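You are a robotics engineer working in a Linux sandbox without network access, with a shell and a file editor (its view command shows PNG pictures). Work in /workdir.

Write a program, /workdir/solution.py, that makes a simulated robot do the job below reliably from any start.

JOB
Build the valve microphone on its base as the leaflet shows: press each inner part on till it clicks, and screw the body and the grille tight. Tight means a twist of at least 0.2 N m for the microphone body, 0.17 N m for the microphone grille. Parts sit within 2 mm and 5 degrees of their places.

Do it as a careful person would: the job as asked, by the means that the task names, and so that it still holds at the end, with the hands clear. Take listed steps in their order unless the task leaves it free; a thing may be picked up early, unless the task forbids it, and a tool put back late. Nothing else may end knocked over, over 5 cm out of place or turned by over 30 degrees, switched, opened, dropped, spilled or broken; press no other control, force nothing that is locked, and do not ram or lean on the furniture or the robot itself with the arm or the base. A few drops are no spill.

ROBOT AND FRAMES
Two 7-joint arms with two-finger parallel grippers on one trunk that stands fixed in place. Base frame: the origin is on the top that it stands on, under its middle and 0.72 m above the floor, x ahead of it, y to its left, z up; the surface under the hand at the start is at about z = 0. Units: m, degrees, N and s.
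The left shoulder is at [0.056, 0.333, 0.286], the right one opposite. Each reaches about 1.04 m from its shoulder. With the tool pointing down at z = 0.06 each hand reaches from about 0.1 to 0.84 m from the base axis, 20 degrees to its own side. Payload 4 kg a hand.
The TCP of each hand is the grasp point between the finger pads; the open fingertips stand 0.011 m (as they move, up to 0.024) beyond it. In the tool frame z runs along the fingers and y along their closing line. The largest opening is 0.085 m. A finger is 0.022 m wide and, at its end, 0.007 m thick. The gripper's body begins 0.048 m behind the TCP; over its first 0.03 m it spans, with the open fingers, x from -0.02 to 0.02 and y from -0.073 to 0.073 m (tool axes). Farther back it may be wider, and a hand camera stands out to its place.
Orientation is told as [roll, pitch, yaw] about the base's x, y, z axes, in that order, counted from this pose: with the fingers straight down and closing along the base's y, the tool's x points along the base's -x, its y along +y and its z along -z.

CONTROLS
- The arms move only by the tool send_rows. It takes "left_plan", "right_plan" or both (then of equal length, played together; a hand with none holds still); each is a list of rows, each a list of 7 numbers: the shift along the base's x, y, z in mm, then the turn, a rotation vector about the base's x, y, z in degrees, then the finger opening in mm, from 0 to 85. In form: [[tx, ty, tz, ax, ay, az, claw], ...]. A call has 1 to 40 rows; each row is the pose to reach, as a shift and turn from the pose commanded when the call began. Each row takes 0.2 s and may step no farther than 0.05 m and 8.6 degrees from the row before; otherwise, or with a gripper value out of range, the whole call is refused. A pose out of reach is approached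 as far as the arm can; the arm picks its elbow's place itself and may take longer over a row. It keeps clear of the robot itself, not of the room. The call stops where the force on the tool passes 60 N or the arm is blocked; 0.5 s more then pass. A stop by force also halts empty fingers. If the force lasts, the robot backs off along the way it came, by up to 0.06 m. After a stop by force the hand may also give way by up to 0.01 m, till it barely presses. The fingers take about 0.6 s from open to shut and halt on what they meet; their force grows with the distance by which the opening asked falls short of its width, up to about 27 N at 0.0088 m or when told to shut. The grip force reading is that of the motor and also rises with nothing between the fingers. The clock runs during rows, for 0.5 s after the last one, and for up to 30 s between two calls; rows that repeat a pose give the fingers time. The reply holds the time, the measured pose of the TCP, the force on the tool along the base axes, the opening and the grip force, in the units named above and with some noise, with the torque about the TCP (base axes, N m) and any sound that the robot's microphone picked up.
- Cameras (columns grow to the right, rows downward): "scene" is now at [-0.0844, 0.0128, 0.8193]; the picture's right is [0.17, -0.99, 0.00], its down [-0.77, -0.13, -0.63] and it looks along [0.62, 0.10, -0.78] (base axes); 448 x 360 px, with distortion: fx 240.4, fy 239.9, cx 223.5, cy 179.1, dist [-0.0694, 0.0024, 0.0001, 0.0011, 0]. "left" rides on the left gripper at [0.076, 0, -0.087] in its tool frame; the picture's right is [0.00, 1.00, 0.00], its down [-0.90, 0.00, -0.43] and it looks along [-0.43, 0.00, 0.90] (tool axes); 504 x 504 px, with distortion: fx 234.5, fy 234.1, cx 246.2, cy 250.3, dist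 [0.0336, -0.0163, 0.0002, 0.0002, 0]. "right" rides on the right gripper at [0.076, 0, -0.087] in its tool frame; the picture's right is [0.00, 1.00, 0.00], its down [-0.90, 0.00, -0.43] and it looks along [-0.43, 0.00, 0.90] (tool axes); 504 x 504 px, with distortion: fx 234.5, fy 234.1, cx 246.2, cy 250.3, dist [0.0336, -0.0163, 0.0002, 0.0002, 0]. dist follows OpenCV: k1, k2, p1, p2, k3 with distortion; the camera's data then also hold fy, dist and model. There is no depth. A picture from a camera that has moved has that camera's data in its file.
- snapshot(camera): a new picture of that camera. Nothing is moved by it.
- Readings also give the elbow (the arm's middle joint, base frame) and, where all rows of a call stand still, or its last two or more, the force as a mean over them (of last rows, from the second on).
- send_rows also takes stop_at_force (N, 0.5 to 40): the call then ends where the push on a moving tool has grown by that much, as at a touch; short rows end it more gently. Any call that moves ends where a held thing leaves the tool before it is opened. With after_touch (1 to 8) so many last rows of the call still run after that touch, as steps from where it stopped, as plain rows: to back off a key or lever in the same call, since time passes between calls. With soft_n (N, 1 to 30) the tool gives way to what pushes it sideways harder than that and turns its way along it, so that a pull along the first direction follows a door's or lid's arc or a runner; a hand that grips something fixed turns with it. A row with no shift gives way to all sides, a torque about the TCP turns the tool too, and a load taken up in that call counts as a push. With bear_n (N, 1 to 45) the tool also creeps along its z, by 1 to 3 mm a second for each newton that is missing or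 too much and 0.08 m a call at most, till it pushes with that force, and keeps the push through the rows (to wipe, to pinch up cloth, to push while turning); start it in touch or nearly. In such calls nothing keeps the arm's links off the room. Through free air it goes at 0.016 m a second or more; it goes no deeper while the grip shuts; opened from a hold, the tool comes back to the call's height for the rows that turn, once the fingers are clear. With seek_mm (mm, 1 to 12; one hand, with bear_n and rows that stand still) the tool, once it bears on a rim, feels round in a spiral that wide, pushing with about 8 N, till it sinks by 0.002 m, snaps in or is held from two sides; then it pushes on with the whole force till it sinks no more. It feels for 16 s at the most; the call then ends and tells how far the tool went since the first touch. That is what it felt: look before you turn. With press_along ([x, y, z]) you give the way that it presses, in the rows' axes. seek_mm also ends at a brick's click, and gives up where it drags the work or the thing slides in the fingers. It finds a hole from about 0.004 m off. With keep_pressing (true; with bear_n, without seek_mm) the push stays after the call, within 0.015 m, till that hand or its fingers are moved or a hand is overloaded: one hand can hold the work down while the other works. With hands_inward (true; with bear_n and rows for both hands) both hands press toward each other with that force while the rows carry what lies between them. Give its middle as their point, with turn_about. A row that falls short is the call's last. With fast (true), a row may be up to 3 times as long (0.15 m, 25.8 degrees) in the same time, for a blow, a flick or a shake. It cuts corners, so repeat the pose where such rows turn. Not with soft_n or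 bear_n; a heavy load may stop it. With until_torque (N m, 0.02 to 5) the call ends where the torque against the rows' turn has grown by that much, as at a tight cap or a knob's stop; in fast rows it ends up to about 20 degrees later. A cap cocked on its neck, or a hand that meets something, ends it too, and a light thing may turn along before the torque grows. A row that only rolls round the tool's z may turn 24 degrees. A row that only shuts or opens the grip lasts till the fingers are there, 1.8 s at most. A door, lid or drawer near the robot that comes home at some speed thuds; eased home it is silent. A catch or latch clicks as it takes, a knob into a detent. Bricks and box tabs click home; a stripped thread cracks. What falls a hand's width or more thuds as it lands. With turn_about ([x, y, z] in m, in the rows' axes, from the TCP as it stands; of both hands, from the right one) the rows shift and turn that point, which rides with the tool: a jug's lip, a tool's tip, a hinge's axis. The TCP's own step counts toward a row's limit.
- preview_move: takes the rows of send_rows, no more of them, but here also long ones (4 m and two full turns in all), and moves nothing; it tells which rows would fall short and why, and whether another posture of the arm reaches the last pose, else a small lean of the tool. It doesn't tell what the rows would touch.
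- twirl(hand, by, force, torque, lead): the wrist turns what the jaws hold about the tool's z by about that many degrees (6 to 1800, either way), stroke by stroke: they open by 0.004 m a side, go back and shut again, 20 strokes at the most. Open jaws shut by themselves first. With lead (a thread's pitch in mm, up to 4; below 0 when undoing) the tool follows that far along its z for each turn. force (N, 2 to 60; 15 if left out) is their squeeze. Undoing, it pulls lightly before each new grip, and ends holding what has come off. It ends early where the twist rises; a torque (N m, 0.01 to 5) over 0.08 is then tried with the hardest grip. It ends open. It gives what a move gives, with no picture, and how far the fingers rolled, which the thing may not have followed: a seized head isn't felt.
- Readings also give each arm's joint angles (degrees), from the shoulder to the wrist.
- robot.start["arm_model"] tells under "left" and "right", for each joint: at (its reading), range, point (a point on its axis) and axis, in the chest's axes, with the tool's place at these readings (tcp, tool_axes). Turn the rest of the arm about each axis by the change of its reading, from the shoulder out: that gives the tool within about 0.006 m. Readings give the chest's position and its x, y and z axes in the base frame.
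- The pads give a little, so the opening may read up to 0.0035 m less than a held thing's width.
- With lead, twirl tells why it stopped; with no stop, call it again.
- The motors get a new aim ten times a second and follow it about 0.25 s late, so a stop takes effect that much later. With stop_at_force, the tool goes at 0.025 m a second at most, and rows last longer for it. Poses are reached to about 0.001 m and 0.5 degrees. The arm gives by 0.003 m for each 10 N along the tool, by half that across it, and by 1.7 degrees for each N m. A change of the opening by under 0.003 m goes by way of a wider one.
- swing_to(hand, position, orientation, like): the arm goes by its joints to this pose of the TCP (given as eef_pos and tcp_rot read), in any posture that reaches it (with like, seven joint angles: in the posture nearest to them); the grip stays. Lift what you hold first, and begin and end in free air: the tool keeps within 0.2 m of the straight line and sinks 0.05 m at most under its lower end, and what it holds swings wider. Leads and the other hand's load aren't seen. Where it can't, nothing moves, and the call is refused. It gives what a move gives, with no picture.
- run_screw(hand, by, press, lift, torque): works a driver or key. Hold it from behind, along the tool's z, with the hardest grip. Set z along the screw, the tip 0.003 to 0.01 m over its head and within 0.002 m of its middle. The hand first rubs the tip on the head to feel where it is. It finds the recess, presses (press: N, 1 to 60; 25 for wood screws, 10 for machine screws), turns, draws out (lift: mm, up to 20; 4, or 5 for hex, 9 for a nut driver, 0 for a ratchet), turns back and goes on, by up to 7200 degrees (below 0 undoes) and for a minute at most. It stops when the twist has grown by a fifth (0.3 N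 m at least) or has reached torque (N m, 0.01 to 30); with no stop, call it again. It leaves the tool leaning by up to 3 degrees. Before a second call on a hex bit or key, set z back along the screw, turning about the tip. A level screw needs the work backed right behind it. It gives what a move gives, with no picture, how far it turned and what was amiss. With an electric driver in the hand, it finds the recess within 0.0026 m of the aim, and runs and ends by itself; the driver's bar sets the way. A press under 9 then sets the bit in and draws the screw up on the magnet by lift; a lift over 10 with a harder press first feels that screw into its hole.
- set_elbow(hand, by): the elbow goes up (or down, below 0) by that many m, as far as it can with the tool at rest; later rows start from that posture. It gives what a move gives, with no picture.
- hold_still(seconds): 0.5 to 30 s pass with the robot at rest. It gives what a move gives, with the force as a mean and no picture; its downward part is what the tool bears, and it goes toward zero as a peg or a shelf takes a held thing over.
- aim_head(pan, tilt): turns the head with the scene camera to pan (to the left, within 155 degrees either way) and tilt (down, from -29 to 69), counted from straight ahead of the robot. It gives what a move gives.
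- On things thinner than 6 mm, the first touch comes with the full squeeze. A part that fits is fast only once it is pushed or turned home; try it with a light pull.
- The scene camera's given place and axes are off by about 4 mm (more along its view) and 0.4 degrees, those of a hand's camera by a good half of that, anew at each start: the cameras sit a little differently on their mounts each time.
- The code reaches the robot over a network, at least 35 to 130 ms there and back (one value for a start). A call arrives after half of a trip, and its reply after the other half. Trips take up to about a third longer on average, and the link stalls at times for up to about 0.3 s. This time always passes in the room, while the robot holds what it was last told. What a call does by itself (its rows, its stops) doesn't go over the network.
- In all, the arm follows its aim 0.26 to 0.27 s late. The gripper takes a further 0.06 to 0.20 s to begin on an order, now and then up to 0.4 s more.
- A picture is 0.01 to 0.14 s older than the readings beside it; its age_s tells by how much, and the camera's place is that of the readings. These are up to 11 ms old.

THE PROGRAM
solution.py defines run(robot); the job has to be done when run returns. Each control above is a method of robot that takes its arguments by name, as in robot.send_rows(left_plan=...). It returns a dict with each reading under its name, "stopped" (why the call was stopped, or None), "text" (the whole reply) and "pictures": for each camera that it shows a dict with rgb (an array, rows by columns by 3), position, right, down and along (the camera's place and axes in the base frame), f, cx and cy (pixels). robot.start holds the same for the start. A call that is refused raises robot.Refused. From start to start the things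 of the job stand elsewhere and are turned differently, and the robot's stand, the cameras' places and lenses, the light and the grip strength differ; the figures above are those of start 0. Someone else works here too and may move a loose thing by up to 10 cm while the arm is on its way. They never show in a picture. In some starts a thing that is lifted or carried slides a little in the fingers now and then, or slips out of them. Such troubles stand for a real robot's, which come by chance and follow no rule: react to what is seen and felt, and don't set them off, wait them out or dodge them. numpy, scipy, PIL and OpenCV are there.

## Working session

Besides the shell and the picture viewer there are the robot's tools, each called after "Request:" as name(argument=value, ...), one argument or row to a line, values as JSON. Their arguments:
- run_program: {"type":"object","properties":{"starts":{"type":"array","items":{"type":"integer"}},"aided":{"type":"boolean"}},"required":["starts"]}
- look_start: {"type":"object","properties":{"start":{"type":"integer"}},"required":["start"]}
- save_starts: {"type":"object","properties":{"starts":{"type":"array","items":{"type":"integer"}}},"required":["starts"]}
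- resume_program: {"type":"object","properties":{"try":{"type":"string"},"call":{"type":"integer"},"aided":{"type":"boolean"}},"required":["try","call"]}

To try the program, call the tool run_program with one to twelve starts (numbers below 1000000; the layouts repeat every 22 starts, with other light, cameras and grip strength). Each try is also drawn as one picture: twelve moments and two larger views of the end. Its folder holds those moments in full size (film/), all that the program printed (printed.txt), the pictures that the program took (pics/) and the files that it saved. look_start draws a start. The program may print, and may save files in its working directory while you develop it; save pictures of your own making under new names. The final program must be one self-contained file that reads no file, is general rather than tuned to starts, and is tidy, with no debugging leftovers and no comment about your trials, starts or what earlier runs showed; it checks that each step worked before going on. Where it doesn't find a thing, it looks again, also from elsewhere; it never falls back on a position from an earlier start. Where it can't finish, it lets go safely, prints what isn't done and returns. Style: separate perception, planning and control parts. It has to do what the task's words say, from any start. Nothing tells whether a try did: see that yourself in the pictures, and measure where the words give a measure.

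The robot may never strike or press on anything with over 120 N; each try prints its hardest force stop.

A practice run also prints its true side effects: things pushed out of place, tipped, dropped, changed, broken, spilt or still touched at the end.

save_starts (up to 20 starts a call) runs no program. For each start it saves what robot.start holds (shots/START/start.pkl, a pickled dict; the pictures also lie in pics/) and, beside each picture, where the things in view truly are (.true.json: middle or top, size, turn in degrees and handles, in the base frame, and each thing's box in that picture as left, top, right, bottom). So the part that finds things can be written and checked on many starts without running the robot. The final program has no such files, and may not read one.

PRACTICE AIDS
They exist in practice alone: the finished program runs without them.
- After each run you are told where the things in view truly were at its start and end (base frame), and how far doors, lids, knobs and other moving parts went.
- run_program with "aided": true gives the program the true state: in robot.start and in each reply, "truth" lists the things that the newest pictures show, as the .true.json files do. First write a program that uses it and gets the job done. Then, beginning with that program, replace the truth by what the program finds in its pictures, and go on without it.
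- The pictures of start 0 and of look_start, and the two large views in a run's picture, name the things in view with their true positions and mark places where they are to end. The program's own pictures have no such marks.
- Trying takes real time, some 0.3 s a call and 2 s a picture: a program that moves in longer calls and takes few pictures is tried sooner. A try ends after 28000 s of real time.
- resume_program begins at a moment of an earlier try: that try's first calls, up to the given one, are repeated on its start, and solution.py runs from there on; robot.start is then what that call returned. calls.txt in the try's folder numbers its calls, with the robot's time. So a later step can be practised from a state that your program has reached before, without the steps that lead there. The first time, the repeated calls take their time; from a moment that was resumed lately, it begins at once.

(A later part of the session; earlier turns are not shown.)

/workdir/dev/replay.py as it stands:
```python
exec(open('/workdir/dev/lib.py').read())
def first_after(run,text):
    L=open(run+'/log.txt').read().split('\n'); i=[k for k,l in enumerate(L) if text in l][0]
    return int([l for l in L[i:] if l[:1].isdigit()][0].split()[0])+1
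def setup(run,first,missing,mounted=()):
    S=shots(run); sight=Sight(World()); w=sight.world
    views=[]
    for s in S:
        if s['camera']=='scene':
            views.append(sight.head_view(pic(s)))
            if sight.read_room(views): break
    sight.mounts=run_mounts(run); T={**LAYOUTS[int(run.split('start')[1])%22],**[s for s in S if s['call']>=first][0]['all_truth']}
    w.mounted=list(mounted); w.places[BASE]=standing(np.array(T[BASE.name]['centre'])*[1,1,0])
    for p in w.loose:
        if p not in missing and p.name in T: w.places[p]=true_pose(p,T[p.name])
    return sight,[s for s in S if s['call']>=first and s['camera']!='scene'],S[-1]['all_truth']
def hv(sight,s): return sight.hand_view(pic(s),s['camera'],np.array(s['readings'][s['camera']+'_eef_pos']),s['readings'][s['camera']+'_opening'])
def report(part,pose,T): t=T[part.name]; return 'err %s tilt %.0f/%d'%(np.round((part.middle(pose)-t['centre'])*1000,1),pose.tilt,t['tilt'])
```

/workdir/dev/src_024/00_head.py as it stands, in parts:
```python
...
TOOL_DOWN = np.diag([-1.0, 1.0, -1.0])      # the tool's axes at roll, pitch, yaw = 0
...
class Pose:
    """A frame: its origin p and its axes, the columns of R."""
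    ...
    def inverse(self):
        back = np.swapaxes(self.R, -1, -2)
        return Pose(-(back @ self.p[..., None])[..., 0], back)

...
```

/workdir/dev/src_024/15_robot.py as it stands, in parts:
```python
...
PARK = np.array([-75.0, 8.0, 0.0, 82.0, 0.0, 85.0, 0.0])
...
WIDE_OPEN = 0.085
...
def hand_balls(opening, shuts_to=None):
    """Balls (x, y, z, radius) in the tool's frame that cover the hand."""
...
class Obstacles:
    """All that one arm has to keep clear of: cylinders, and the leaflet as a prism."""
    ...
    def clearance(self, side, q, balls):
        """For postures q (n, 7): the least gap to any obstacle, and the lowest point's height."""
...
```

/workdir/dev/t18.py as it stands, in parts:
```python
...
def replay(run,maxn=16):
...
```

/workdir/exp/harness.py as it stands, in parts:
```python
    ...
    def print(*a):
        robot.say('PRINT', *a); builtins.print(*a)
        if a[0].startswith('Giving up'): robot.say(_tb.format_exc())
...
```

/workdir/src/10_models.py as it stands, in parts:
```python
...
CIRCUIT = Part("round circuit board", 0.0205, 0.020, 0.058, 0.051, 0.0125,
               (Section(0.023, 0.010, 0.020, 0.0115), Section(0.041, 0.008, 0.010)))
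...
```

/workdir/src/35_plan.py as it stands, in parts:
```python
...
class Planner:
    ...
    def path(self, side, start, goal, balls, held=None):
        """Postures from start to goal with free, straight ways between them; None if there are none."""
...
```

```bash
cd /workdir && cut -c1-210 runs/027_start238/log.txt | sed 's/ F=.* o=/ o=/' ; echo; cut -c1-210 runs/027_start236/log.txt | sed 's/ F=.* o=/ o=/'; cat exp/logproxy.py
```

```text
1 t=1.6  l 5x[0.0,0.0,156.0,0.0,0.0,0.0,85.0]  p=[0.4857,0.3819,0.4015] r=[0.0,0.0,0.0] o=0.0851 q=[37,26,75,72,-26,100,-148] 
2 t=3.2  r 5x[0.0,0.0,131.4,0.0,0.0,0.0,85.0]  p=[0.377,0.0037,0.3999] r=[0.0,-0.1,0.0] o=0.0851 q=[45,20,-2,64,1,95,133] 
3 t=11.4 swing_to l   p=[0.164,0.7162,0.394] r=[-0.1,4.9,-105.0] o=0.0851 q=[-74,8,1,82,0,85,0] 
4 t=18.9 swing_to r   p=[0.1637,-0.7162,0.3942] r=[-0.2,5.0,105.0] o=0.0851 q=[-74,8,1,82,0,85,1] 
5 t=20.1 aim_head r  {'pan': 0,'tilt': 59} p=[0.1636,-0.7162,0.3942] r=[-0.1,5.0,105.1] o=0.0851 q=[-74,8,1,82,0,85,1] 
6 snapshot scene scene
7 t=24.7 swing_to r   p=[0.5417,-0.413,0.3461] r=[8.1,9.3,-145.1] o=0.0851 q=[-11,15,0,82,-1,70,45] 
8 t=28.4 swing_to r   p=[0.3848,0.1375,0.2985] r=[19.8,1.5,-36.6] o=0.0851 q=[53,23,-2,83,0,55,88] 
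9 t=29.8 swing_to r   p=[0.3935,0.151,0.2104] r=[19.7,1.6,-36.7] o=0.0851 q=[53,29,-3,90,0,41,88] 
10 snapshot right look microphone base
11 t=35.3 swing_to r   p=[0.3528,0.1405,0.181] r=[0.0,40.0,-121.9] o=0.0851 q=[58,24,0,120,0,-4,0] 
12 snapshot right look microphone base
13 t=40.8 swing_to r   p=[0.3468,0.1858,0.2108] r=[-19.9,1.6,152.7] o=0.0851 q=[62,30,1,89,1,42,-88] 
14 snapshot right look microphone base
# searched 1.0s missing ['transformer', 'board', 'valve', 'damper', 'body', 'mount', 'capsule', 'grille'] hints [('damper', 1.03), ('capsule', 1.18), ('valve', 0.52), ('valve', 0.54), ('valve', 1.02)] unsearche
# searched 0.4s missing ['transformer', 'board', 'valve', 'damper', 'body', 'mount', 'capsule', 'grille'] hints [('damper', 1.03), ('capsule', 1.18), ('valve', 0.52), ('valve', 0.54), ('valve', 1.02), ('transfo
# searched 0.2s missing ['transformer', 'board', 'valve', 'damper', 'body', 'mount', 'capsule', 'grille'] hints [('damper', 1.03), ('capsule', 1.18), ('valve', 0.52), ('valve', 0.54), ('valve', 1.02), ('transfo
# calibrated right True [0.4, 1.2, 8.0] [-0.06, 0.02, -0.02] err=[-0.6, -0.3, -0.5] tilt 0/0
15 t=46.0 swing_to r   p=[0.6915,-0.3046,0.4329] r=[-33.5,25.6,124.7] o=0.0851 q=[4,16,2,79,0,44,-49] 
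16 t=49.5 swing_to r   p=[0.3856,-0.8178,0.6679] r=[-20.7,60.1,99.9] o=0.0851 q=[-44,2,13,68,-1,48,-11] 
17 t=52.2 swing_to r   p=[0.1637,-0.7158,0.394] r=[-0.2,5.3,104.8] o=0.0851 q=[-76,8,0,82,0,85,0] 
18 t=57.1 swing_to l   p=[0.4186,0.2522,0.2099] r=[0.2,0.0,-111.2] o=0.0851 q=[12,14,0,109,0,56,-81] 
19 snapshot left look microphone base
20 t=62.1 swing_to l   p=[0.4336,0.2176,0.2102] r=[-0.2,-0.1,163.5] o=0.0851 q=[15,17,-2,105,1,58,-1] 
21 snapshot left look microphone base
22 t=67.2 swing_to l   p=[0.4018,0.2027,0.2105] r=[-0.2,-0.1,78.6] o=0.0851 q=[18,14,-3,110,1,56,80] 
23 snapshot left look microphone base
#   hint damper 1.03 FOUND err=[-0.5, -0.0, -0.5] tilt 0/0
#   hint mount 0.9 FOUND err=[-1.1, -0.3, -0.9] tilt 17/17
#   hint valve 0.54 refuted err=[-82.2, 160.4, -12.7] tilt 90/0
# searched 1.0s missing ['transformer', 'board', 'valve', 'body', 'capsule', 'grille'] hints [('capsule', 1.18), ('valve', 0.52), ('valve', 1.02), ('transformer', 1.11)] unsearched 360
#   hint capsule 1.18 FOUND err=[0.0, -0.4, 0.0] tilt 0/0
#   hint valve 1.02 FOUND err=[0.1, -0.2, -0.5] tilt 0/0
# searched 0.2s missing ['transformer', 'board', 'body', 'grille'] hints [('transformer', 1.11), ('grille', 1.12)] unsearched 347
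# searched 0.0s missing ['transformer', 'board', 'body', 'grille'] hints [('transformer', 1.11), ('grille', 1.12)] unsearched 345
# calibrated left True [-0.4, -1.4, -2.3] [0.08, -0.02, -0.01] err=[-0.6, -0.2, -0.5] tilt 0/0
# ====== output transformer {'name': 'output transformer', 'centre': [0.727, 0.246, 0.017], 'size': [0.03, 0.03, 0.033], 'yaw': -4.0, 'tilt': 0, 'foot_top_z': [0.0, 0.033]}
24 t=71.7 swing_to l   p=[0.2281,0.0718,0.2152] r=[-15.7,-12.9,-1.5] o=0.0851 q=[57,-6,-1,135,3,31,122] 
25 snapshot left search
#   hint grille 1.12 FOUND err=[-0.8, -0.1, -0.0] tilt 0/0
# searched 0.1s missing ['transformer', 'board', 'body'] hints [('transformer', 1.11)] unsearched 307
26 t=77.5 swing_to l   p=[0.5983,0.3941,0.1568] r=[0.0,19.8,172.7] o=0.0851 q=[-10,29,0,102,-12,30,26] 
27 snapshot left search
#   hint transformer 1.11 FOUND err=[0.5, -0.2, -0.5] tilt 0/0
# searched 0.1s missing ['board', 'body'] hints [] unsearched 305
28 t=80.3 swing_to l   p=[0.3921,0.1119,0.2698] r=[-2.9,10.1,107.1] o=0.0851 q=[27,8,-2,106,-5,57,46] 
29 t=82.8 swing_to l   p=[0.1382,0.1244,0.3464] r=[-0.1,0.0,45.7] o=0.0851 q=[67,-13,-1,110,0,82,66] 
30 snapshot left search
# searched 0.0s missing ['board', 'body'] hints [('body', 1.06)] unsearched 263
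31 t=96.8 swing_to l   p=[0.0158,0.1781,0.4176] r=[8.4,0.4,68.6] o=0.0851 q=[87,-20,-1,102,-8,101,21] 
32 t=100.5 swing_to l   p=[-0.1696,0.2798,0.2995] r=[5.7,5.5,-38.8] o=0.0851 q=[151,-7,-5,115,-8,75,65] 
33 t=103.5 swing_to l   p=[-0.1549,0.1221,0.2173] r=[0.3,0.1,-65.6] o=0.0851 q=[132,6,-4,119,0,56,109] 
34 snapshot left search
#   hint body 1.06 FOUND err=[0.2, -0.1, -0.5] tilt 0/0
# searched 0.3s missing ['board'] hints [] unsearched 251
35 t=140.2 swing_to l   p=[-0.1924,0.0054,0.2025] r=[-13.2,15.1,33.9] o=0.0851 q=[134,11,-1,120,19,34,-6] 
36 snapshot left search
# searched 0.0s missing ['board'] hints [] unsearched 173
# PRINT Trying again: no hand can look at the output transformer.

1 t=1.4  l 4x[0.0,0.0,98.5,0.0,0.0,0.0,85.0]  p=[0.4949,0.2234,0.4007] r=[-0.1,-0.1,0.0] o=0.0852 q=[-19,28,-61,65,25,99,146] 
2 t=2.6  r 3x[0.0,0.0,72.4,0.0,0.0,0.0,85.0]  p=[0.3668,-0.0756,0.4004] r=[0.0,-0.1,0.0] o=0.0852 q=[29,12,-14,76,3,92,138] 
3 t=10.7 swing_to l   p=[0.1639,0.7158,0.3945] r=[-0.1,5.1,-105.0] o=0.0852 q=[-75,8,0,82,0,85,0] 
4 t=18.3 swing_to r   p=[0.1635,-0.7165,0.3944] r=[-0.1,4.8,105.3] o=0.0852 q=[-76,8,-1,82,0,85,0] 
5 t=19.4 aim_head r  {'pan': 0,'tilt': 59} p=[0.1637,-0.7163,0.3946] r=[0.0,4.8,105.3] o=0.0852 q=[-76,8,-1,82,0,85,0] 
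6 snapshot scene scene
7 t=23.6 swing_to r   p=[0.5263,-0.4621,0.3139] r=[1.7,1.7,-154.6] o=0.0852 q=[-17,23,-1,77,1,78,41] 
8 t=27.0 swing_to r   p=[0.462,0.0472,0.2104] r=[0.2,0.0,-54.4] o=0.0852 q=[43,37,0,72,0,71,82] 
9 snapshot right look microphone base
10 t=32.2 swing_to r   p=[0.4872,0.049,0.2103] r=[-0.1,0.0,-138.3] o=0.0852 q=[42,40,0,67,0,74,1] 
11 snapshot right look microphone base
12 t=37.2 swing_to r   p=[0.4919,0.0124,0.2106] r=[-0.2,-0.1,136.0] o=0.0852 q=[38,37,1,72,0,71,-82] 
13 snapshot right look microphone base
# searched 1.2s missing ['transformer', 'board', 'valve', 'damper', 'body', 'mount', 'capsule', 'grille'] hints [('body', 1.14), ('grille', 1.03), ('damper', 1.03), ('mount', 0.97), ('board', 1.09), ('capsule',
#   hint grille 1.03 FOUND err=[0.4, 0.5, -0.0] tilt 0/0
# searched 0.1s missing ['transformer', 'board', 'valve', 'damper', 'body', 'mount', 'capsule'] hints [('body', 1.14), ('damper', 1.03), ('mount', 0.97), ('board', 1.09), ('capsule', 0.55), ('capsule', 0.54), (
#   hint valve 1.17 FOUND err=[0.3, 0.2, -0.5] tilt 0/0
#   hint capsule 1.15 FOUND err=[-0.1, 0.3, 0.0] tilt 0/0
#   hint body 1.14 FOUND err=[0.7, -0.1, -0.5] tilt 0/0
#   hint damper 1.03 FOUND err=[-0.3, 0.5, -0.5] tilt 0/0
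# searched 0.5s missing ['transformer', 'board', 'mount'] hints [('mount', 0.97), ('board', 1.09), ('transformer', 0.58)] unsearched 383
# calibrated right True [-0.3, 2.0, 4.4] [-0.12, -0.03, 0.04] err=[0.8, 0.1, -0.5] tilt 0/0
14 t=42.6 swing_to r   p=[0.5201,-0.4828,0.314] r=[-1.8,1.7,120.4] o=0.0852 q=[-18,23,1,77,-1,78,-40] 
15 t=45.9 swing_to r   p=[0.1632,-0.716,0.3945] r=[0.0,4.9,105.3] o=0.0852 q=[-75,8,0,82,0,85,1] 
16 t=49.2 swing_to l   p=[0.4949,0.4942,0.309] r=[1.5,2.0,-118.2] o=0.0852 q=[-20,20,1,82,0,76,-41] 
17 t=52.4 swing_to l   p=[0.4868,0.0476,0.2104] r=[-0.1,0.1,-131.4] o=0.0852 q=[33,32,-1,81,0,67,-82] 
18 snapshot left look microphone base
19 t=57.4 swing_to l   p=[0.4912,0.0147,0.2102] r=[-0.1,0.0,143.7] o=0.0852 q=[36,35,-1,76,0,69,0] 
20 snapshot left look microphone base
21 t=62.5 swing_to l   p=[0.4581,0.0051,0.2099] r=[-0.1,-0.1,59.0] o=0.0852 q=[39,32,-1,81,0,67,82] 
22 snapshot left look microphone base
# searched 0.0s missing ['transformer', 'board', 'mount'] hints [('mount', 0.97), ('board', 1.09), ('transformer', 0.58)] unsearched 381
# searched 0.0s missing ['transformer', 'board', 'mount'] hints [('mount', 0.97), ('board', 1.09), ('transformer', 0.58)] unsearched 376
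#   hint board 1.09 FOUND err=[0.3, 0.1, 0.0] tilt 0/0
# searched 0.1s missing ['transformer', 'mount'] hints [('mount', 0.97), ('transformer', 0.58)] unsearched 376
# calibrated left True [0.5, 2.0, -1.5] [-0.11, 0.03, 0.0] err=[0.8, 0.0, -0.5] tilt 0/0
# ====== output transformer {'name': 'output transformer', 'centre': [0.157, -0.081, 0.015], 'size': [0.03, 0.03, 0.033], 'yaw': -140.0, 'tilt': 90, 'foot_top_z': [-0.006, 0.036]}
23 t=69.4 swing_to l   p=[0.6943,0.2584,0.1714] r=[0.0,-0.2,-157.5] o=0.0852 q=[6,52,0,50,0,78,-29] 
24 snapshot left search
#   hint mount 0.97 FOUND err=[1.0, -0.3, -0.5] tilt 0/0
# searched 0.1s missing ['transformer'] hints [('transformer', 0.58)] unsearched 340
25 t=73.3 swing_to l   p=[0.1939,-0.1405,0.2248] r=[0.0,-25.0,105.9] o=0.0852 q=[73,48,-1,54,1,103,0] 
26 snapshot left search
#   hint transformer 0.58 refuted err=[20.5, -0.5, 6.5] tilt 51/90
# searched 0.8s missing ['transformer'] hints [] unsearched 310
27 t=77.7 swing_to l   p=[0.3592,0.2575,0.3466] r=[0.1,-0.1,-153.0] o=0.0852 q=[18,0,5,100,0,81,-40] 
28 snapshot left search
# searched 0.0s missing ['transformer'] hints [] unsearched 287
29 t=80.8 swing_to l   p=[0.3233,-0.2135,0.3469] r=[19.7,2.0,-166.2] o=0.0852 q=[62,26,-2,68,-2,66,-76] 
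30 snapshot left search
# searched 0.1s missing ['transformer'] hints [] unsearched 251
31 t=84.9 swing_to l   p=[0.3604,0.3322,0.361] r=[-25.1,-2.3,-74.5] o=0.0852 q=[-7,16,0,83,-6,106,-99] 
32 snapshot left search
# searched 0.0s missing ['transformer'] hints [] unsearched 233
33 t=90.7 swing_to l   p=[0.068,0.1879,0.3475] r=[19.9,1.5,144.8] o=0.0852 q=[40,-34,0,123,-20,88,-4] 
34 snapshot left search
# searched 0.0s missing ['transformer'] hints [] unsearched 210
35 t=94.8 swing_to l   p=[0.3718,0.509,0.3346] r=[0.0,20.0,-149.9] o=0.0852 q=[-28,-7,2,111,0,56,0] 
36 snapshot left search
# searched 0.0s missing ['transformer'] hints [] unsearched 162
37 t=97.4 swing_to l   p=[0.7663,0.3687,0.3234] r=[28.5,29.4,-133.4] o=0.0852 q=[-5,30,0,77,-7,34,-29] 
38 snapshot left search
# searched 0.0s missing ['transformer'] hints [] unsearched 132
39 t=100.1 swing_to l   p=[0.503,0.6798,0.3531] r=[9.6,20.7,-122.2] o=0.0852 q=[-40,19,0,80,-4,59,-15] 
40 t=102.5 swing_to l   p=[0.1635,0.716,0.3941] r=[0.3,5.0,-105.0] o=0.0852 q=[-76,8,0,82,0,85,0] 
41 t=106.5 swing_to r   p=[-0.0835,-0.4981,0.3466] r=[-0.2,0.1,-15.0] o=0.0852 q=[-125,-13,4,110,1,82,-66] 
42 snapshot right search
# searched 0.0s missing ['transformer'] hints [] unsearched 87
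43 t=110.8 swing_to r   p=[0.1637,-0.7161,0.3939] r=[0.2,5.0,105.0] o=0.0852 q=[-80,8,-6,82,1,85,-1] 
44 t=114.6 swing_to l   p=[-0.0563,0.2517,0.3725] r=[-32.9,-24.3,-23.2] o=0.0852 q=[-146,-16,-3,121,27,104,-6] 
45 snapshot left search
# searched 0.3s missing ['transformer'] hints [] unsearched 77
46 t=118.9 swing_to l   p=[0.1635,0.7162,0.3942] r=[-0.2,5.1,-105.2] o=0.0852 q=[-77,8,-2,82,0,85,0] 
47 t=123.2 swing_to r   p=[-0.2286,-0.3869,0.293] r=[0.0,19.8,-31.3] o=0.0852 q=[-145,-9,5,121,21,60,-70] 
48 snapshot right search
# searched 0.0s missing ['transformer'] hints [] unsearched 59
49 t=127.8 swing_to r   p=[0.1634,-0.7159,0.3942] r=[-0.1,5.0,105.0] o=0.0852 q=[-78,8,-3,82,0,85,0] 
50 t=133.3 swing_to l   p=[0.0356,0.5456,0.2628] r=[13.1,15.2,-148.8] o=0.0852 q=[-102,-1,16,120,-16,74,95] 
51 snapshot left search
# searched 0.0s missing ['transformer'] hints [] unsearched 56
52 t=136.1 swing_to l   p=[-0.0881,0.3415,0.2628] r=[15.3,-12.6,-151.9] o=0.0852 q=[-132,-15,5,131,18,76,101] 
53 snapshot left search
# searched 0.0s missing ['transformer'] hints [] unsearched 52
54 t=138.1 swing_to l   p=[-0.1582,0.3256,0.2129] r=[32.7,-24.4,-166.7] o=0.0852 q=[-128,7,2,137,38,65,85] 
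55 snapshot left search
# searched 0.0s missing ['transformer'] hints [] unsearched 50
56 t=141.9 swing_to l   p=[0.0214,0.535,0.2622] r=[13.3,15.0,-125.0] o=0.0852 q=[-123,-6,5,125,-18,71,82] 
57 snapshot left search
# searched 0.0s missing ['transformer'] hints [] unsearched 47
58 t=147.1 swing_to l   p=[0.3731,0.4617,0.3112] r=[7.5,7.5,139.5] o=0.0852 q=[-35,8,-3,98,-9,79,74] 
59 t=152.0 swing_to l   p=[0.2586,-0.0993,0.3466] r=[0.1,0.1,47.5] o=0.0852 q=[64,22,-2,71,1,87,67] 
60 snapshot left search
# searched 0.0s missing ['transformer'] hints [] unsearched 45
61 t=156.7 swing_to l   p=[0.1379,0.0403,0.3797] r=[-0.1,0.0,78.7] o=0.0852 q=[70,-2,-4,95,0,87,27] 
62 t=160.3 swing_to l   p=[0.0858,0.073,0.4054] r=[-22.9,-7.2,2.5] o=0.0852 q=[94,-24,-1,111,9,72,83] 
63 t=165.3 swing_to l   p=[-0.0761,0.2596,0.3451] r=[1.3,-10.9,34.5] o=0.0852 q=[142,-14,-4,112,-3,93,-1] 
64 t=167.6 swing_to l   p=[-0.1261,0.2586,0.2469] r=[-0.1,0.0,36.0] o=0.0852 q=[154,-11,-4,128,-1,63,-13] 
65 snapshot left search
# searched 0.0s missing ['transformer'] hints [] unsearched 44
66 t=170.4 swing_to l   p=[-0.3042,0.0511,0.2461] r=[0.0,-0.2,60.8] o=0.0852 q=[142,24,0,88,0,68,-23] 
67 snapshot left search
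# searched 0.0s missing ['transformer'] hints [] unsearched 43


# ---------------------------------------------------------------- development logging
import pickle as _pickle, time as _time, traceback as _tb
CAP = 2800
class Proxy:
    tag = ''
    def __init__(s, robot):
        s._r = robot; s.start = robot.start; s.Refused = robot.Refused; s.f = open('log.txt', 'w'); s.n = 0
        s.last = robot.start; s.shots = []; s.T = {}; s.note_truth(robot.start)
    def note_truth(s, r):
        for t in r.get('truth', []) or []: s.T[t['name']] = t
    def say(s, *a):
        s.f.write('# ' + ' '.join(str(x) for x in a) + '\n'); s.f.flush()
    def __getattr__(s, name):
        def call(**kw):
            if s.last['time_s'] > CAP: raise SystemExit('dev time cap')
            try: r = getattr(s._r, name)(**kw); s.n += 1
            except s.Refused as e: s.say('REFUSED', name, str(e)[:200]); raise
            if name == 'snapshot':
                s.note_truth(r); cam = kw['camera']
                s.shots.append(dict(call=s.n, camera=cam, meta={k: v for k, v in r['pictures'][cam].items() if k != 'rgb'}, truth=r.get('truth'), all_truth=dict(s.T), tag=getattr(s, 'tag', None),
                                    readings={k: v for k, v in s.last.items() if k.startswith(('left_', 'right_', 'time'))}))
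                s.f.write(f'{s.n} snapshot {cam} {getattr(s, "tag", "")}\n'); s.f.flush(); return r
            if name == 'preview_move': return r
            s.last = r
            side = kw.get('hand') or ('left' if 'left_plan' in kw else 'right'); plan = kw.get(side + '_plan')
            opt = {k: v for k, v in kw.items() if not k.endswith('_plan') and k not in ('hand', 'like', 'orientation', 'position')}
            extra = [l.split('; the commanded')[0][:200] for l in r['text'].split('\n') if not l.startswith(('time_s', 'left_', 'right_', 'chest', 'head pan', 'left joints', 'right joints'))]
            s.f.write(f"{s.n} t={r['time_s']} {name if name != 'send_rows' else ''} {side[0]} {'' if plan is None else str(len(plan)) + 'x' + str([round(v, 1) for v in plan[-1]]).replace(' ', '')} {opt or ''} p={r[side + '_eef_pos']} r={r[side + '_tcp_rot']} F={r[side + '_wrist_force']} M={r[side + '_moment']} o={r[side + '_opening']} q={[round(v) for v in r[side + '_joint angles']]} {extra or ''}\n".replace(', ', ','))
            s.f.flush(); return r
        return call
    def close(s):
        _pickle.dump(s.shots, open('shots.pkl', 'wb')); s.say('cpu', round(_time.process_time(), 1))
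```

```bash
cd /workdir && cat > dev/t61.py <<'E'
exec(open('/workdir/dev/replay.py').read())
sight,S,T=setup('runs/026_start216',24,(CIRCUIT,)); w=sight.world
print(np.round(w.table,2).tolist())
def post(side,p,r): return inverse(side,Pose(np.array(p),Rotation.from_euler('xyz',r,degrees=True).as_matrix()@TOOL_DOWN))[0]
trail=[post('left',p,r) for p,r in (([0.1382,0.1244,0.3464],[-0.1,0.0,45.7]),([0.0158,0.1781,0.4176],[8.4,0.4,68.6]),([-0.1696,0.2798,0.2995],[5.7,5.5,-38.8]),([-0.1549,0.1221,0.2173],[0.3,0.1,-65.6]),([-0.1924,0.0054,0.2025],[-13.2,15.1,33.9]))]
balls=hand_balls(WIDE_OPEN); ob=Obstacles(w,'left')
for a,b in zip(trail,trail[1:]): print(np.round(b),np.round(ob.clearance('left',np.linspace(a,b,12),balls)[0]*1000))
pl=Planner(w,lambda:{'left':trail[-1],'right':PARK},sight.seen_free)
for q in trail[::-1][:3]:
    t=time.time(); r=pl.path('left',q,PARK,balls); print(time.time()-t, r and np.round(r))
E
timeout 550 python3 dev/t61.py; ls runs/027_start236/pics | grep png | tr '\n' ' '; cat runs/027_start236/pics/089_left.json
```

```text
[[-0.2, 0.38], [-0.2, -0.38], [1.11, -0.38], [1.11, 0.38]]
[ 90. -20.   0. 102.  -8. 100.  20.] [80. 79. 73. 67. 61. 57. 54. 52. 51. 52. 53. 57.]
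[158.  -7.   0. 115.  -8.  75.  64.] [57. 46. 44. 30. 19. 15. 17. 26. 43. 64. 82. 83.]
[136.   6.   0. 119.   0.  56. 110.] [83. 83. 84. 84. 84. 84. 84. 80. 75. 71. 68. 65.]
[136.  11.   0. 120.  19.  33.  -6.] [65. 66. 67. 68. 68. 67. 67. 66. 66. 66. 65. 65.]
24.586947441101074 None
27.448768138885498 None
9.703035354614258 [[158.  -7.   0. 115.  -8.  75.  64.]
 [149. -29.   0.  91.  11. 102. 139.]
 [-75.   8.   0.  82.   0.  85.   0.]]
000_left.png 000_right.png 000_scene.png 008_scene.png 012_right.png 015_right.png 018_right.png 025_left.png 028_left.png 031_left.png 034_left.png 036_left.png 039_left.png 041_left.png 044_left.png 047_left.png 049_left.png 052_left.png 057_right.png 061_left.png 065_right.png 069_left.png 071_left.png 073_left.png 076_left.png 080_left.png 086_left.png 089_left.png {"position": [-0.3423, -0.0157, 0.3345], "right": [-0.873, 0.4876, 0.0002], "down": [0.4393, 0.7865, 0.4341], "along": [0.2115, 0.3791, -0.9008], "f": 234.5, "cx": 246.2, "cy": 250.3, "fy": 234.1, "dist": [0.0336, -0.0163, 0.0002, 0.0002, 0], "model": "radial", "age_s": 0.103}
```

```bash
cd /workdir && cat src/22_views.py | sed -n 1,270p
```

```text
# =====================================================================================
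# Perception: pictures
# =====================================================================================

CUBE = np.array(list(itertools.product((-1.0, 0.0, 1.0), repeat=3)))


def sample(image, pixels):
    """The image's values at pixels (..., 2); nothing outside of it."""
    flat = np.ascontiguousarray(pixels, np.float32).reshape(-1, pixels.shape[-2], 2)
    return cv2.remap(image, flat, None, cv2.INTER_LINEAR).reshape(pixels.shape[:-1] + image.shape[2:])


@dataclass
class Camera:
    """A pinhole camera; its frame's axes are the picture's right, down and along."""
    pose: Pose
    focal: np.ndarray
    centre: np.ndarray
    size: tuple

    def project(self, points):
        local = self.pose.to_local(points)
        return local[..., :2] / np.maximum(local[..., 2:], 1e-4) * self.focal + self.centre

    def on_table(self, pixels, height=0.0):
        """Where the rays through these pixels come down to a height."""
        rays = np.c_[(pixels - self.centre) / self.focal, np.ones(len(pixels))] @ self.pose.R.T
        return self.pose.p + rays * (height - self.pose.p[2]) / np.minimum(rays[:, 2:], -1e-3)

    def silhouette(self, solids):
        """The pixels covered by convex solids, each given by its corners."""
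        mask = np.zeros(self.size[::-1], np.uint8)
        for corners in solids:
            ahead = corners[self.pose.to_local(corners)[:, 2] > 0.005]
            if len(ahead):
                outline = cv2.convexHull(np.float32(self.project(ahead)))
                cv2.fillConvexPoly(mask, np.round(outline * 4).astype(np.int32), 1, shift=2)
        return mask > 0


def mat_colour(colours):
    """The colour of the table's grey-green mat among these colours (n, 3); None if it is scarce."""
    light, red, blue = colours.T
    likely = colours[(light > 4.1) & (np.abs(red + 0.015) < 0.095) & (np.abs(blue + 0.145) < 0.105)]
    if len(likely) < 200:
        return None
    counts, reds, blues = np.histogram2d(likely[:, 1], likely[:, 2], 20)
    i, j = np.unravel_index(ndimage.gaussian_filter(counts, 1.0).argmax(), counts.shape)
    middle = np.array([0.0, reds[i:i + 2].mean(), blues[j:j + 2].mean()])
    return np.median(likely[length(likely[:, 1:] - middle[1:]) < 0.035], axis=0)


def edge_field(rgb):
    """For each pixel (cos 2a, sin 2a) of the edge's normal, scaled by its share of the strongest edge near."""
    opponents = np.float32([[1 / 3, 1, -0.35], [1 / 3, -1, -0.35], [1 / 3, 0, 0.7]])
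    smooth = cv2.transform(cv2.GaussianBlur(rgb, (0, 0), 0.9), opponents.T)
    gx, gy = (cv2.Scharr(smooth, -1, *order, scale=1 / 32) for order in ((1, 0), (0, 1)))
    xx, yy, xy = (np.einsum("ijk,ijk->ij", a, b) for a, b in ((gx, gx), (gy, gy), (gx, gy)))
    strongest = cv2.GaussianBlur(cv2.dilate(xx + yy, np.ones((5, 5))), (0, 0), 1.0)
    return np.dstack([xx - yy, 2 * xy]) / (strongest + (1.0 + 0.012 * smooth[..., 0]) ** 2)[..., None]


class View:
    """A picture made ready for matching: its edges and, for each material, the evidence from -1 to 1."""

    def __init__(self, picture, side, pose, covers, mat_colours):
        """side and pose are the camera's; covers are solids whose pixels tell nothing;
        mat_colours are the mat's colours in this camera's pictures so far, and get this one's added."""
        self.side = side
        self.camera = camera = Camera(pose, np.array([picture["f"], picture["fy"]]),
                                      np.array([picture["cx"], picture["cy"]]), picture["rgb"].shape[1::-1])
        lens = np.c_[np.diag(np.r_[camera.focal, 1.0])[:, :2], np.r_[camera.centre, 1.0]]
        maps = cv2.initUndistortRectifyMap(lens, np.array(picture["dist"], float), None, lens,
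                                           camera.size, cv2.CV_32FC1)
        rgb = cv2.remap(np.float32(picture["rgb"]), *maps, cv2.INTER_CUBIC, borderMode=cv2.BORDER_REPLICATE)
        logs = np.log(np.maximum(cv2.GaussianBlur(rgb, (0, 0), 0.7), 0.0) + 8.0)
        colours = np.stack([logs.mean(axis=2), logs[..., 0] - logs[..., 1], logs[..., 2] - logs[..., 1]])

        self.open = np.pad(~camera.silhouette(covers)[2:-2, 2:-2], 2)
        own = mat_colour(colours[:, self.open].T[::7])
        mat_colours += [] if own is None else [own]
        mat = np.median(mat_colours or [(4.9, 0.0, -0.14)], axis=0)
        if own is not None and length(own[1:] - mat[1:]) < 0.03:
            mat = own
        self.colours = colours - np.float32(mat)[:, None, None]
        chances = likelihoods(self.colours)
        overall = np.tensordot(COMMONNESS, chances, 1) + 0.2
        self.evidence = np.uint8(128.5 + 127 * self.open * (chances - overall) / (chances + overall))
        likeliest = np.argmax(COMMONNESS[:, None, None] * chances, axis=0)
        likeliest[(likeliest == MATERIALS.index("mat")) & (rgb[..., 0] > 248)] = MATERIALS.index("paper")
        self.labels = np.where(self.open & (overall > 0.5), likeliest, UNKNOWN).astype(np.int8)
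        self.edges = edge_field(rgb) * self.open[..., None]

    def evidence_at(self, materials, pixels):
        """The evidence for one material at each pixel."""
        width, height = self.camera.size
        inside = np.clip(pixels, 0, (width - 1, height - 1))
        inside[..., 1] += materials * height
        return (sample(self.evidence.reshape(-1, width), inside) - np.float32(128)) / 127

    def where(self, *materials):
        return np.isin(self.labels, [MATERIALS.index(name) for name in materials])

    def sight(self, point):
        """From a point to the camera."""
        return self.camera.pose.p - point

    def at(self, image, points):
        """An image of this view at the pixels that show these points, or else at its border."""
        pixels = np.clip(self.camera.project(points) + 0.5, 0, np.array(self.camera.size) - 1).astype(int)
        return image[pixels[..., 1], pixels[..., 0]]


# =====================================================================================
# Perception: matching shapes to pictures
# =====================================================================================


class Template:
    """Points on, around and along the edges of a part, as a view shows it in about this pose."""
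    RAYS = 23

    def __init__(self, part, pose, view):
        eye, middle = pose.to_local(view.camera.pose.p), part.height / 2 * UP
        steps = np.linspace(-1.25, 1.25, self.RAYS) * part.size
        targets = middle + np.stack(grid(steps, steps), axis=-1) @ frame_along(middle - eye)[:, :2].T
        rays = unit(targets - eye)
        lying = 45 < pose.tilt < 135
        shape = LYING_SHAPES[part] if lying else SHAPES[part]
        depth, materials = cast(shape, eye, rays)
        missed = np.isinf(depth)
        apart, nearest = ndimage.distance_transform_edt(missed.reshape(self.RAYS, -1), return_indices=True)
        materials = materials.reshape(self.RAYS, -1)[tuple(nearest)].ravel()
        inside, around = ~missed & (materials != UNKNOWN), missed & (apart.ravel() < 2.3)

        rims, ways = map(np.concatenate, zip(*(lathe.edges(eye, part.size / 8) for lathe in shape)))
        seen = cast(shape, eye, unit(rims - eye))[0] > length(rims - eye) - 0.001
        rims, ahead = rims[seen], rims[seen] + 1e-4 * ways[seen]
        du, dv = unit(view.camera.project(pose.to_world(ahead)) - view.camera.project(pose.to_world(rims))).T
        normals = np.c_[dv ** 2 - du ** 2, -2 * du * dv]
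        weights = 1 / (np.mean(np.maximum(normals @ normals.T, 0) ** 2, axis=1) + 0.1)      # rare directions count more

        self.view, self.count = view, len(rims)
        self.usual_score = TELLTALES[part].usual_score * (TELLTALES[part].lying_share if lying else 1.0)
        self.points = np.float32(np.concatenate([rims, eye + depth[inside, None] * rays[inside], targets[around]]))
        self.normals = np.float32(normals * weights[:, None] / weights.sum())
        self.materials = np.r_[materials[inside], materials[around]]
        self.weights = np.r_[np.full(inside.sum(), 0.45 / inside.sum()), np.full(around.sum(), -0.2 / around.sum())]

    def scores(self, poses):
        """How well the picture bears out each of these poses: about 1 for a match, under 0.4 for none."""
        camera = self.view.camera
        seen = camera.pose.inverse() @ poses
        local = np.float32(seen.R) @ self.points.T + np.float32(seen.p)[..., None]
        depth = np.maximum(local[:, 2], 1e-4)
        pixels = np.stack([local[:, i] / depth * np.float32(camera.focal[i]) + np.float32(camera.centre[i])
                           for i in (0, 1)], axis=-1)
        edges = sample(self.view.edges, pixels[:, :self.count]).reshape(len(pixels), -1) @ self.normals.ravel()
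        return edges + self.view.evidence_at(self.materials, pixels[:, self.count:]) @ self.weights


def climb(score, spreads, rounds, samples):
    """The numbers near zero that score best, found by moving and shrinking a cloud of tries."""
    random, mean, shape = np.random.default_rng(0), np.zeros(len(spreads)), np.eye(len(spreads))
    for _ in range(rounds):
        tries = mean + np.r_[0 * mean[None], random.normal(size=(samples, len(mean)))] @ shape.T
        best = tries[np.argsort(-score(tries * spreads))[:samples // 8]]
        scatter = (best - mean).T @ (best - mean) / len(best)
        shape = np.linalg.cholesky(0.85 * scatter + 0.15 * shape @ shape.T)
        mean = np.average(best, axis=0, weights=np.arange(len(best), 0, -1))
    return mean * spreads


def unsteadiness(part, R):
    """How unlikely the part is to rest turned this way, as a share of a match's score."""
    tilt = angle_between(R[..., 2], UP)
    if not part.round:      # on the edge of its disc, it comes to lie at a lesser tilt
        tilt = tilt * (1.4 - 0.4 * np.abs(R[..., 2, 1]))
    if part.tall:
        return np.interp(tilt, (0, 5, 25, 55, 75, 90, 105, 125, 160, 180),
                         (0.0, 0.08, 0.7, 0.7, 0.12, 0.0, 0.12, 0.7, 0.7, 0.2))
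    return np.interp(tilt, (0, 5, 95, 120), (0.0, 0.04, 0.04, 0.07))


def doubt(part, poses, floor):
    """What is taken off a match's score because the part would be unsteady, sunk in the table or over the floor."""
    if part is BASE:
        return 0.0
    bottom = lowest(part, poses)
    return unsteadiness(part, poses.R) + 40 * np.abs(bottom - np.clip(bottom, -0.001, floor + 0.001))


@dataclass
class Match:
    part: Part
    pose: Pose
    scores: np.ndarray      # one for each view
    score: float            # their mean, less the doubt

    @property
    def middle(self):
        return self.part.middle(self.pose)

    def overlaps(self, other):
        """Whether the two parts could not both be where they are seen."""
        return min(self.part.gap(self.pose, other.middle), other.part.gap(other.pose, self.middle)) < 0.003

    def stands_free(self, view):
        """Whether a view shows mostly the mat or a board around it."""
        hull = self.part.hull(self.pose)
        wide = view.camera.silhouette([hull + 0.5 * self.part.radius * unit(hull - self.middle)])
        around = wide & ~view.camera.silhouette([hull]) & view.open
        return view.where("mat", "wood")[around].sum() > 0.55 * around.sum()


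def refine(part, pose, views, shift, lift=0.0, tilt=0.0, spin=0.0, floor=BASE_PLATE, rounds=8, samples=120):
    """The best match near a pose. The part may shift level, lift, tilt and spin by about so much.

    floor is the height of the highest thing that it may rest on.
    """
    templates = [Template(part, pose, view) for view in views]
    middle = part.middle(pose)

    def moved(changes):
        R = pose.R @ Rotation.from_rotvec(changes[:, 3:], degrees=True).as_matrix()
        return Pose(middle + changes[:, :3] - R[..., 2] * part.height / 2, R)

    def score(changes):
        poses = moved(changes)
        return np.mean([template.scores(poses) for template in templates], axis=0) - doubt(part, poses, floor)

    spreads = np.array([shift, shift, lift, tilt, tilt, 0.0 if part.round else spin])
    free = np.eye(6)[spreads > 0]
    best = moved(climb(lambda x: score(x @ free), free @ spreads, rounds, samples)[None] @ free)
    scores = np.array([template.scores(best)[0] / template.usual_score for template in templates])
    return Match(part, best[0], scores, float(scores.mean() - doubt(part, best[0], floor)))


def resting(part, R, middle, view, floor=0.0):
    """The part turned by R, resting on a floor, with its middle on the view's line to this point."""
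    height = floor - lowest(part, Pose(-R[:, 2] * part.height / 2, R))
    place = view.camera.on_table(view.camera.project(middle[None]), height)[0]
    return Pose(place - R[:, 2] * part.height / 2, R)


def match_upright(part, middle, views, reach, floors=(0.0,)):
    """The best match with the part standing on one of the floors, its middle within reach of this one."""
    yaws = (0.0,) if part.round else (0.0, 45.0, 90.0, 135.0)
    matches = []
    for floor in floors:
        rough = [refine(part, resting(part, turn_z(yaw), middle, views[-1], floor), views, reach, spin=15, rounds=5)
                 for yaw in yaws]
        matches.append(refine(part, max(rough, key=lambda m: m.score).pose, views, 0.0015, spin=5))
    return max(matches, key=lambda m: m.score)


def match_any_way(part, middle, views, reach, floors):
    """The best match with the part turned any way, its middle within reach of this one."""
    rings = ((0, 1), (25, 5), (55, 8), (90, 12), (125, 8), (155, 5), (180, 1))
    turns = [turn_z(360.0 * k / count) @ turn_y(float(tilt)) @ turn_z(spin) for tilt, count in rings
             for k in range(count) for spin in ((0.0,) if part.round else (0.0, 45.0, 90.0, 135.0))]
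    poses = [resting(part, R, middle, views[-1], floors[0] + 0.002) for R in turns if unsteadiness(part, R) < 0.3]
    matches = [refine(part, pose, views, reach, 0.003, floor=max(floors), rounds=4, samples=56) for pose in poses]
    for keep, shift, angle in ((6, 0.003, 12), (3, 0.0015, 6), (1, 0.001, 3)):
        matches = [refine(part, match.pose, views, shift, shift, angle, 1.5 * angle, max(floors))
                   for match in sorted(matches, key=lambda m: -m.score)[:keep]]
    return matches[0]
```

```bash
cd /workdir && sed -n 1,168p src/20_looks.py; cat tools/data.py
```

```text
# =====================================================================================
# Perception: what things look like
# =====================================================================================

# A colour is the mean of log(R, G, B), log(R/G) and log(B/G), each less that of the table's mat.
# A material is a mixture of blobs: (weight, the three means, the three spreads), all in hundredths.
PALETTE = {
    "mat": [(85, -4, 0, 0, 20, 1.3, 1.3), (12, -55, 1, 0, 25, 2, 2), (3, -110, 1, 1, 30, 2.5, 2.5)],
    "wood": [(82, 10, 24, -28, 20, 2.5, 4), (18, -45, 27, -29, 36, 3, 5)],
    "paper": [(70, 22, 10, 1, 19, 2, 2), (30, -35, 9, -1, 32, 3, 3)],
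    "dark": [(54, -158, 11, 6, 64, 18, 20), (46, -98, 7, 7, 23, 3, 3)],
    "slate": [(92, -75, 8, 8, 27, 2, 3), (8, -114, 6, 7, 41, 4, 4)],
    "blue": [(36, -68, -6, 29, 56, 6, 7), (27, -105, -19, 45, 51, 7, 8), (19, -83, 1, 9, 43, 7, 8),
             (17, -47, -29, 54, 17, 6, 4)],
    "white": [(40, 22, 7, 1, 27, 4, 4), (39, -52, 6, -5, 44, 6, 12), (21, -92, -8, -7, 37, 13, 28)],
    "green": [(52, -56, -11, -25, 38, 21, 17), (27, -71, -48, -40, 26, 12, 7), (11, -11, -1, -5, 25, 7, 6),
              (10, -157, -37, -44, 40, 23, 13)],
    "anode": [(65, -83, 6, -4, 36, 5, 4), (25, -90, 8, 7, 30, 4, 5), (10, -76, 14, -10, 49, 9, 13)],
    "steel": [(56, -18, 9, 7, 37, 3, 3), (38, -64, 7, 0, 43, 6, 7), (7, 56, 3, 11, 15, 3, 3)],
    "nickel": [(100, -18, 7, -1, 36, 3, 3)],
    "red": [(42, -42, 105, -10, 21, 6, 3), (29, -47, 76, -4, 33, 22, 4), (29, -131, 104, -16, 38, 21, 8)],
    "beige": [(52, -52, 11, -12, 30, 5, 5), (28, 14, 12, -7, 27, 2, 3), (20, -106, 19, -25, 41, 4, 6)],
    "brass": [(53, -66, 24, -67, 33, 6, 19), (30, -102, 34, -89, 31, 6, 15), (18, -47, 15, -29, 40, 5, 10)],
    "orange": [(41, -45, 60, -79, 32, 4, 13), (29, -24, 53, -52, 24, 4, 11), (16, -115, 76, -111, 30, 10, 24),
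               (14, -36, 42, -32, 47, 8, 10)],
    "mesh": [(81, -61, 3, -1, 30, 4, 3), (19, -56, 20, -16, 30, 6, 10)],
}
MATERIALS = list(PALETTE)
UNKNOWN = -1
COMMONNESS = np.array([{"mat": 0.7, "wood": 0.12, "paper": 0.05, "dark": 0.05}.get(name, 0.01)
                       for name in MATERIALS], np.float32)


def likelihoods(colours):
    """How likely these colours (3, rows, columns) are for each material."""
    result = np.zeros((len(MATERIALS),) + colours.shape[1:], np.float32)
    for plane, blobs in zip(result, PALETTE.values()):
        for blob in np.array(blobs, np.float32) / 100:
            square = np.sum(((colours - blob[1:4, None, None]) / blob[4:, None, None]) ** 2, axis=0)
            plane += blob[0] / blob[4:].prod() * np.exp(-0.5 * np.minimum(square, 80))
    return result + 0.05


class Lathe:
    """A turned solid. Its outline runs outward, up and inward through (radius mm, height mm, material)."""

    def __init__(self, *outline, at=Pose(np.zeros(3), np.eye(3)), clear=False):
        self.at, self.clear = at, clear
        self.corners = np.array([corner[:2] for corner in outline], float) / 1000
        self.materials = np.array([MATERIALS.index(corner[2]) if corner[2:] else UNKNOWN for corner in outline[1:]])
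        self.spans = np.diff(self.corners, axis=0)
        self.normals = unit(self.spans[:, ::-1] * [1, -1])

    def lowest(self, poses):
        """The height of its lowest point when its part has these poses."""
        frames = poses @ self.at
        rise = frames.axis[..., 2:]
        heights = rise * self.corners[:, 1] - np.sqrt(np.maximum(1 - rise ** 2, 0.0)) * self.corners[:, 0]
        return frames.p[..., 2] + heights.min(axis=-1)

    def cast(self, eye, rays):
        """How far each ray goes till it meets the solid, and the material that it meets."""
        o, d = self.at.to_local(eye), (rays @ self.at.R)[:, None]
        (r0, z0), (dr, dz) = self.corners[:-1].T, self.spans.T
        rise, slope = r0 * dz + (o[2] - z0) * dr, d[..., 2] * dr
        a = dz ** 2 * np.sum(d[..., :2] ** 2, axis=-1) - slope ** 2
        b = dz ** 2 * (d[..., :2] @ o[:2]) - rise * slope
        root = np.sqrt(np.maximum(b ** 2 - a * (dz ** 2 * (o[:2] @ o[:2]) - rise ** 2), 0.0))
        t = np.stack([-b - root, -b + root]) / np.where(a == 0, 1e-30, a)
        r, z = np.hypot(o[0] + t * d[..., 0], o[1] + t * d[..., 1]) - r0, o[2] + t * d[..., 2] - z0
        share = np.clip((r * dr + z * dz) / (dr ** 2 + dz ** 2), 0.0, 1.0)
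        t = np.where(np.hypot(r - share * dr, z - share * dz) < 1e-5, t, np.inf).min(axis=0)
        return t.min(axis=1), self.materials[t.argmin(axis=1)]

    def edges(self, eye, spacing):
        """Points and directions along its rims and outlines as seen from the eye, hidden ones too."""
        o = self.at.to_local(eye)
        away, azimuth = np.hypot(o[0], o[1]) + 1e-9, bearing(o)
        # A face is turned to the eye where its normal's radial part * cos(angle from the eye) > limit.
        limit = (np.sum(self.normals * self.corners[:-1], axis=1) - self.normals[:, 1] * o[2]) / away
        points, directions = [], []
        for i, (r, z) in enumerate(self.corners[:-1]):
            if r > 0:
                angles = np.linspace(0.0, 360.0, int(2 * np.pi * r / spacing) + 4, endpoint=False)
                below, above = (self.normals[j, 0] * np.cos(np.radians(angles)) > limit[j] for j in (i - 1, i))
                marked = (UNKNOWN != self.materials[i - 1] != self.materials[i] != UNKNOWN
                          or self.normals[i - 1] @ self.normals[i] < 0.6)
                angles = azimuth + angles[(below != above) | (below & marked)]
                points.append(r * heading(angles) + z * UP)
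                directions.append(heading(angles + 90))
            if abs(limit[i]) < self.normals[i, 0]:
                count = int(length(self.spans[i]) / spacing) + 1
                line = self.corners[i] + (np.arange(count)[:, None] + 0.5) / count * self.spans[i]
                for sign in (1, -1):
                    out = heading(azimuth + sign * np.degrees(np.arccos(limit[i] / self.normals[i, 0])))
                    points.append(line[:, :1] * out + line[:, 1:] * UP)
                    directions.append(np.tile(unit(self.spans[i] @ [out, UP]), (count, 1)))
        return self.at.to_world(np.concatenate(points)), np.concatenate(directions) @ self.at.R.T


CAPSULE_DISC = Lathe((0, -6), (13, -6), (16.9, -6, "brass"), (16.9, 6, "brass"), (13, 6, "brass"), (0, 6),
                     at=Pose(0.031 * UP, turn([1.0, 0.0, 0.0], 90.0)))
SHAPES = {
    BASE: [Lathe((0, 0), (74.9, 0), (74.9, 11.2, "dark"), (45, 11.2, "slate"), (0, 11.2))],
    TRANSFORMER: [Lathe((0, 0), (14.8, 0, "blue"), (14.8, 14, "blue"), (14.8, 19, "white"), (14.8, 25.5, "blue"),
                        (4.8, 25.5, "blue"), (4.8, 31.8, "white"), (0, 31.8, "white"))],
    CIRCUIT: [Lathe((0, 8.3), (5, 8.3), (5, 0, "dark"), (8.5, 0, "dark"), (8.5, 8.3, "dark"), (20.5, 8.3, "green"),
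                    (20.5, 9.8, "green"), (11.4, 9.8, "green"), (11.4, 19.7, "white"), (7.2, 19.7, "white"),
                    (7.2, 9.8, "white"), (0, 9.8, "green"))],
    VALVE: [Lathe((0, 0), (6, 0), (6, 17, "anode"), (9.2, 17, "anode"), (9.2, 17.6), (6.7, 17.6, "beige"),
                  (6.7, 39, "anode"), (9.2, 39, "anode"), (9.2, 43.8, "anode"), (9.7, 43.8), (9.7, 49.5),
                  (8.7, 51.5, "steel"), (0, 51.8, "steel"))],
    DAMPER: [Lathe((3.8, 12), (10.6, 12, "red"), (10.6, 0, "red"), (14.5, 0, "red"), (14.5, 13.6, "red"),
                   (3.8, 13.6, "red"), (3.8, 12, "red"))],
    BODY: [Lathe((22, 0), (26, 0, "beige"), (26, 103, "beige"), (22, 103, "beige"), (22, 113, "brass"),
                 (18, 113, "beige"), (18, 103, "beige"), (22, 103, "beige"), (22, 0, "beige"))],
    MOUNT: [Lathe((0, 0), (17.5, 0, "orange"), (17.5, 6, "orange"), (20.4, 6, "orange"), (20.4, 9.8, "orange"),
                  (9.5, 9.8, "orange"), (9.5, 21, "orange"), (5, 21, "orange"), (5, 11, "orange"),
                  (0, 11, "orange"))],
    CAPSULE: [Lathe((0, 0), (4, 0, "steel"), (4, 9, "steel"), (6.6, 9, "white"), (6.6, 14.5, "white"),
                    (0, 14.5, "white")), CAPSULE_DISC],
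    GRILLE: [Lathe((0, 0), (25.9, 0, "mesh"), (25.9, 17, "mesh"), (25.9, 65, "mesh"), (23.9, 70.5, "mesh"),
                   (14, 73, "steel"), (0, 74, "steel"))],
}
LYING_SHAPES = {        # glass and bright metal look different from the side
    **SHAPES,
    VALVE: [Lathe((0, 0), (6, 0, "nickel"), (6, 17, "nickel"), (9.2, 17, "mesh"), (9.2, 17.6), (6.7, 17.6, "mesh"),
                  (6.7, 39, "slate"), (9.2, 39, "mesh"), (9.2, 39.6), (0, 39.6, "mesh")),
            Lathe((0, 43.8), (9.9, 43.8), (9.9, 49.5, "steel"), (7, 53, "nickel"), (0, 53.5, "nickel")),
            Lathe((0, 7.5), (10.3, 7.5), (10.3, 49), (0, 49), clear=True)],
    CAPSULE: [Lathe((0, 0), (4, 0), (4, 9), (6.6, 9, "white"), (6.6, 14.5, "white"), (0, 14.5, "white")),
              CAPSULE_DISC],
    GRILLE: [Lathe((0, 0), (25.9, 0), (25.9, 17, "nickel"), (25.9, 65, "steel"), (23.9, 70.5, "steel"), (14, 73),
                   (0, 74))],
}


@dataclass(frozen=True)
class Telltale:
    """What gives a part away in a picture."""
    materials: tuple
    least_blob: float       # a fainter blob of these materials is not worth a closer look
    usual_score: float      # what its shape scores where it is in plain view
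    lying_share: float = 1.0        # how much of that it scores while it lies


TELLTALES = {       # those that are the least likely to be mistaken come first
    BASE: Telltale(("slate",), 0.16, 1.0),
    BODY: Telltale(("beige",), 0.36, 1.05),
    GRILLE: Telltale(("mesh", "steel"), 0.28, 0.95),
    DAMPER: Telltale(("red",), 0.42, 1.3),
    MOUNT: Telltale(("orange",), 0.38, 1.1),
    TRANSFORMER: Telltale(("blue",), 0.38, 1.0),
    CIRCUIT: Telltale(("green",), 0.29, 0.95),
    CAPSULE: Telltale(("brass",), 0.25, 0.95),
    VALVE: Telltale(("anode", "steel"), 0.27, 0.8, 0.8),
}


def lowest(part, poses):
    return np.min([lathe.lowest(poses) for lathe in LYING_SHAPES[part]], axis=0)


def cast(shape, eye, rays):
    depths, materials = zip(*(lathe.cast(eye, rays) for lathe in shape if not lathe.clear))
    return np.min(depths, axis=0), np.choose(np.argmin(depths, axis=0), materials)
import pickle, glob, json, cv2, numpy as np, os
def shots(run):
    S=pickle.load(open(f'{run}/shots.pkl','rb'))
    files=sorted([f for f in glob.glob(f'{run}/pics/*.png') if not os.path.basename(f).startswith('000_')],key=lambda f:int(os.path.basename(f).split('_')[0]))
    assert len(files)==len(S),(run,len(files),len(S))
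    for s,f in zip(S,files):
        s['file']=f; s['run']=run; s['start']=int(run.split('start')[1])
    return S
def pic(s):
    p=dict(s['meta']); p['rgb']=cv2.imread(s['file'])[:,:,::-1].copy()
    for k in ('position','right','down','along','dist'): p[k]=np.array(p[k],float)
    if s['camera']!='scene':
        c,sn=np.cos(np.radians(-25.5)),np.sin(np.radians(-25.5)); A=np.array([[c,0,sn],[0,1,0],[-sn,0,c]])@np.array([[0,-1,0],[1,0,0],[0,0,1.]])
        p['position']=np.array(s['readings'][s['camera']+'_eef_pos'])+np.c_[p['right'],p['down'],p['along']]@A.T@[0.0757,0,-0.087]
    return p
def all_shots(pat='runs/01[12]_*'):
    out=[]
    for r in sorted(glob.glob(pat)):
        if os.path.exists(r+'/shots.pkl'): out+=shots(r)
    return out
```

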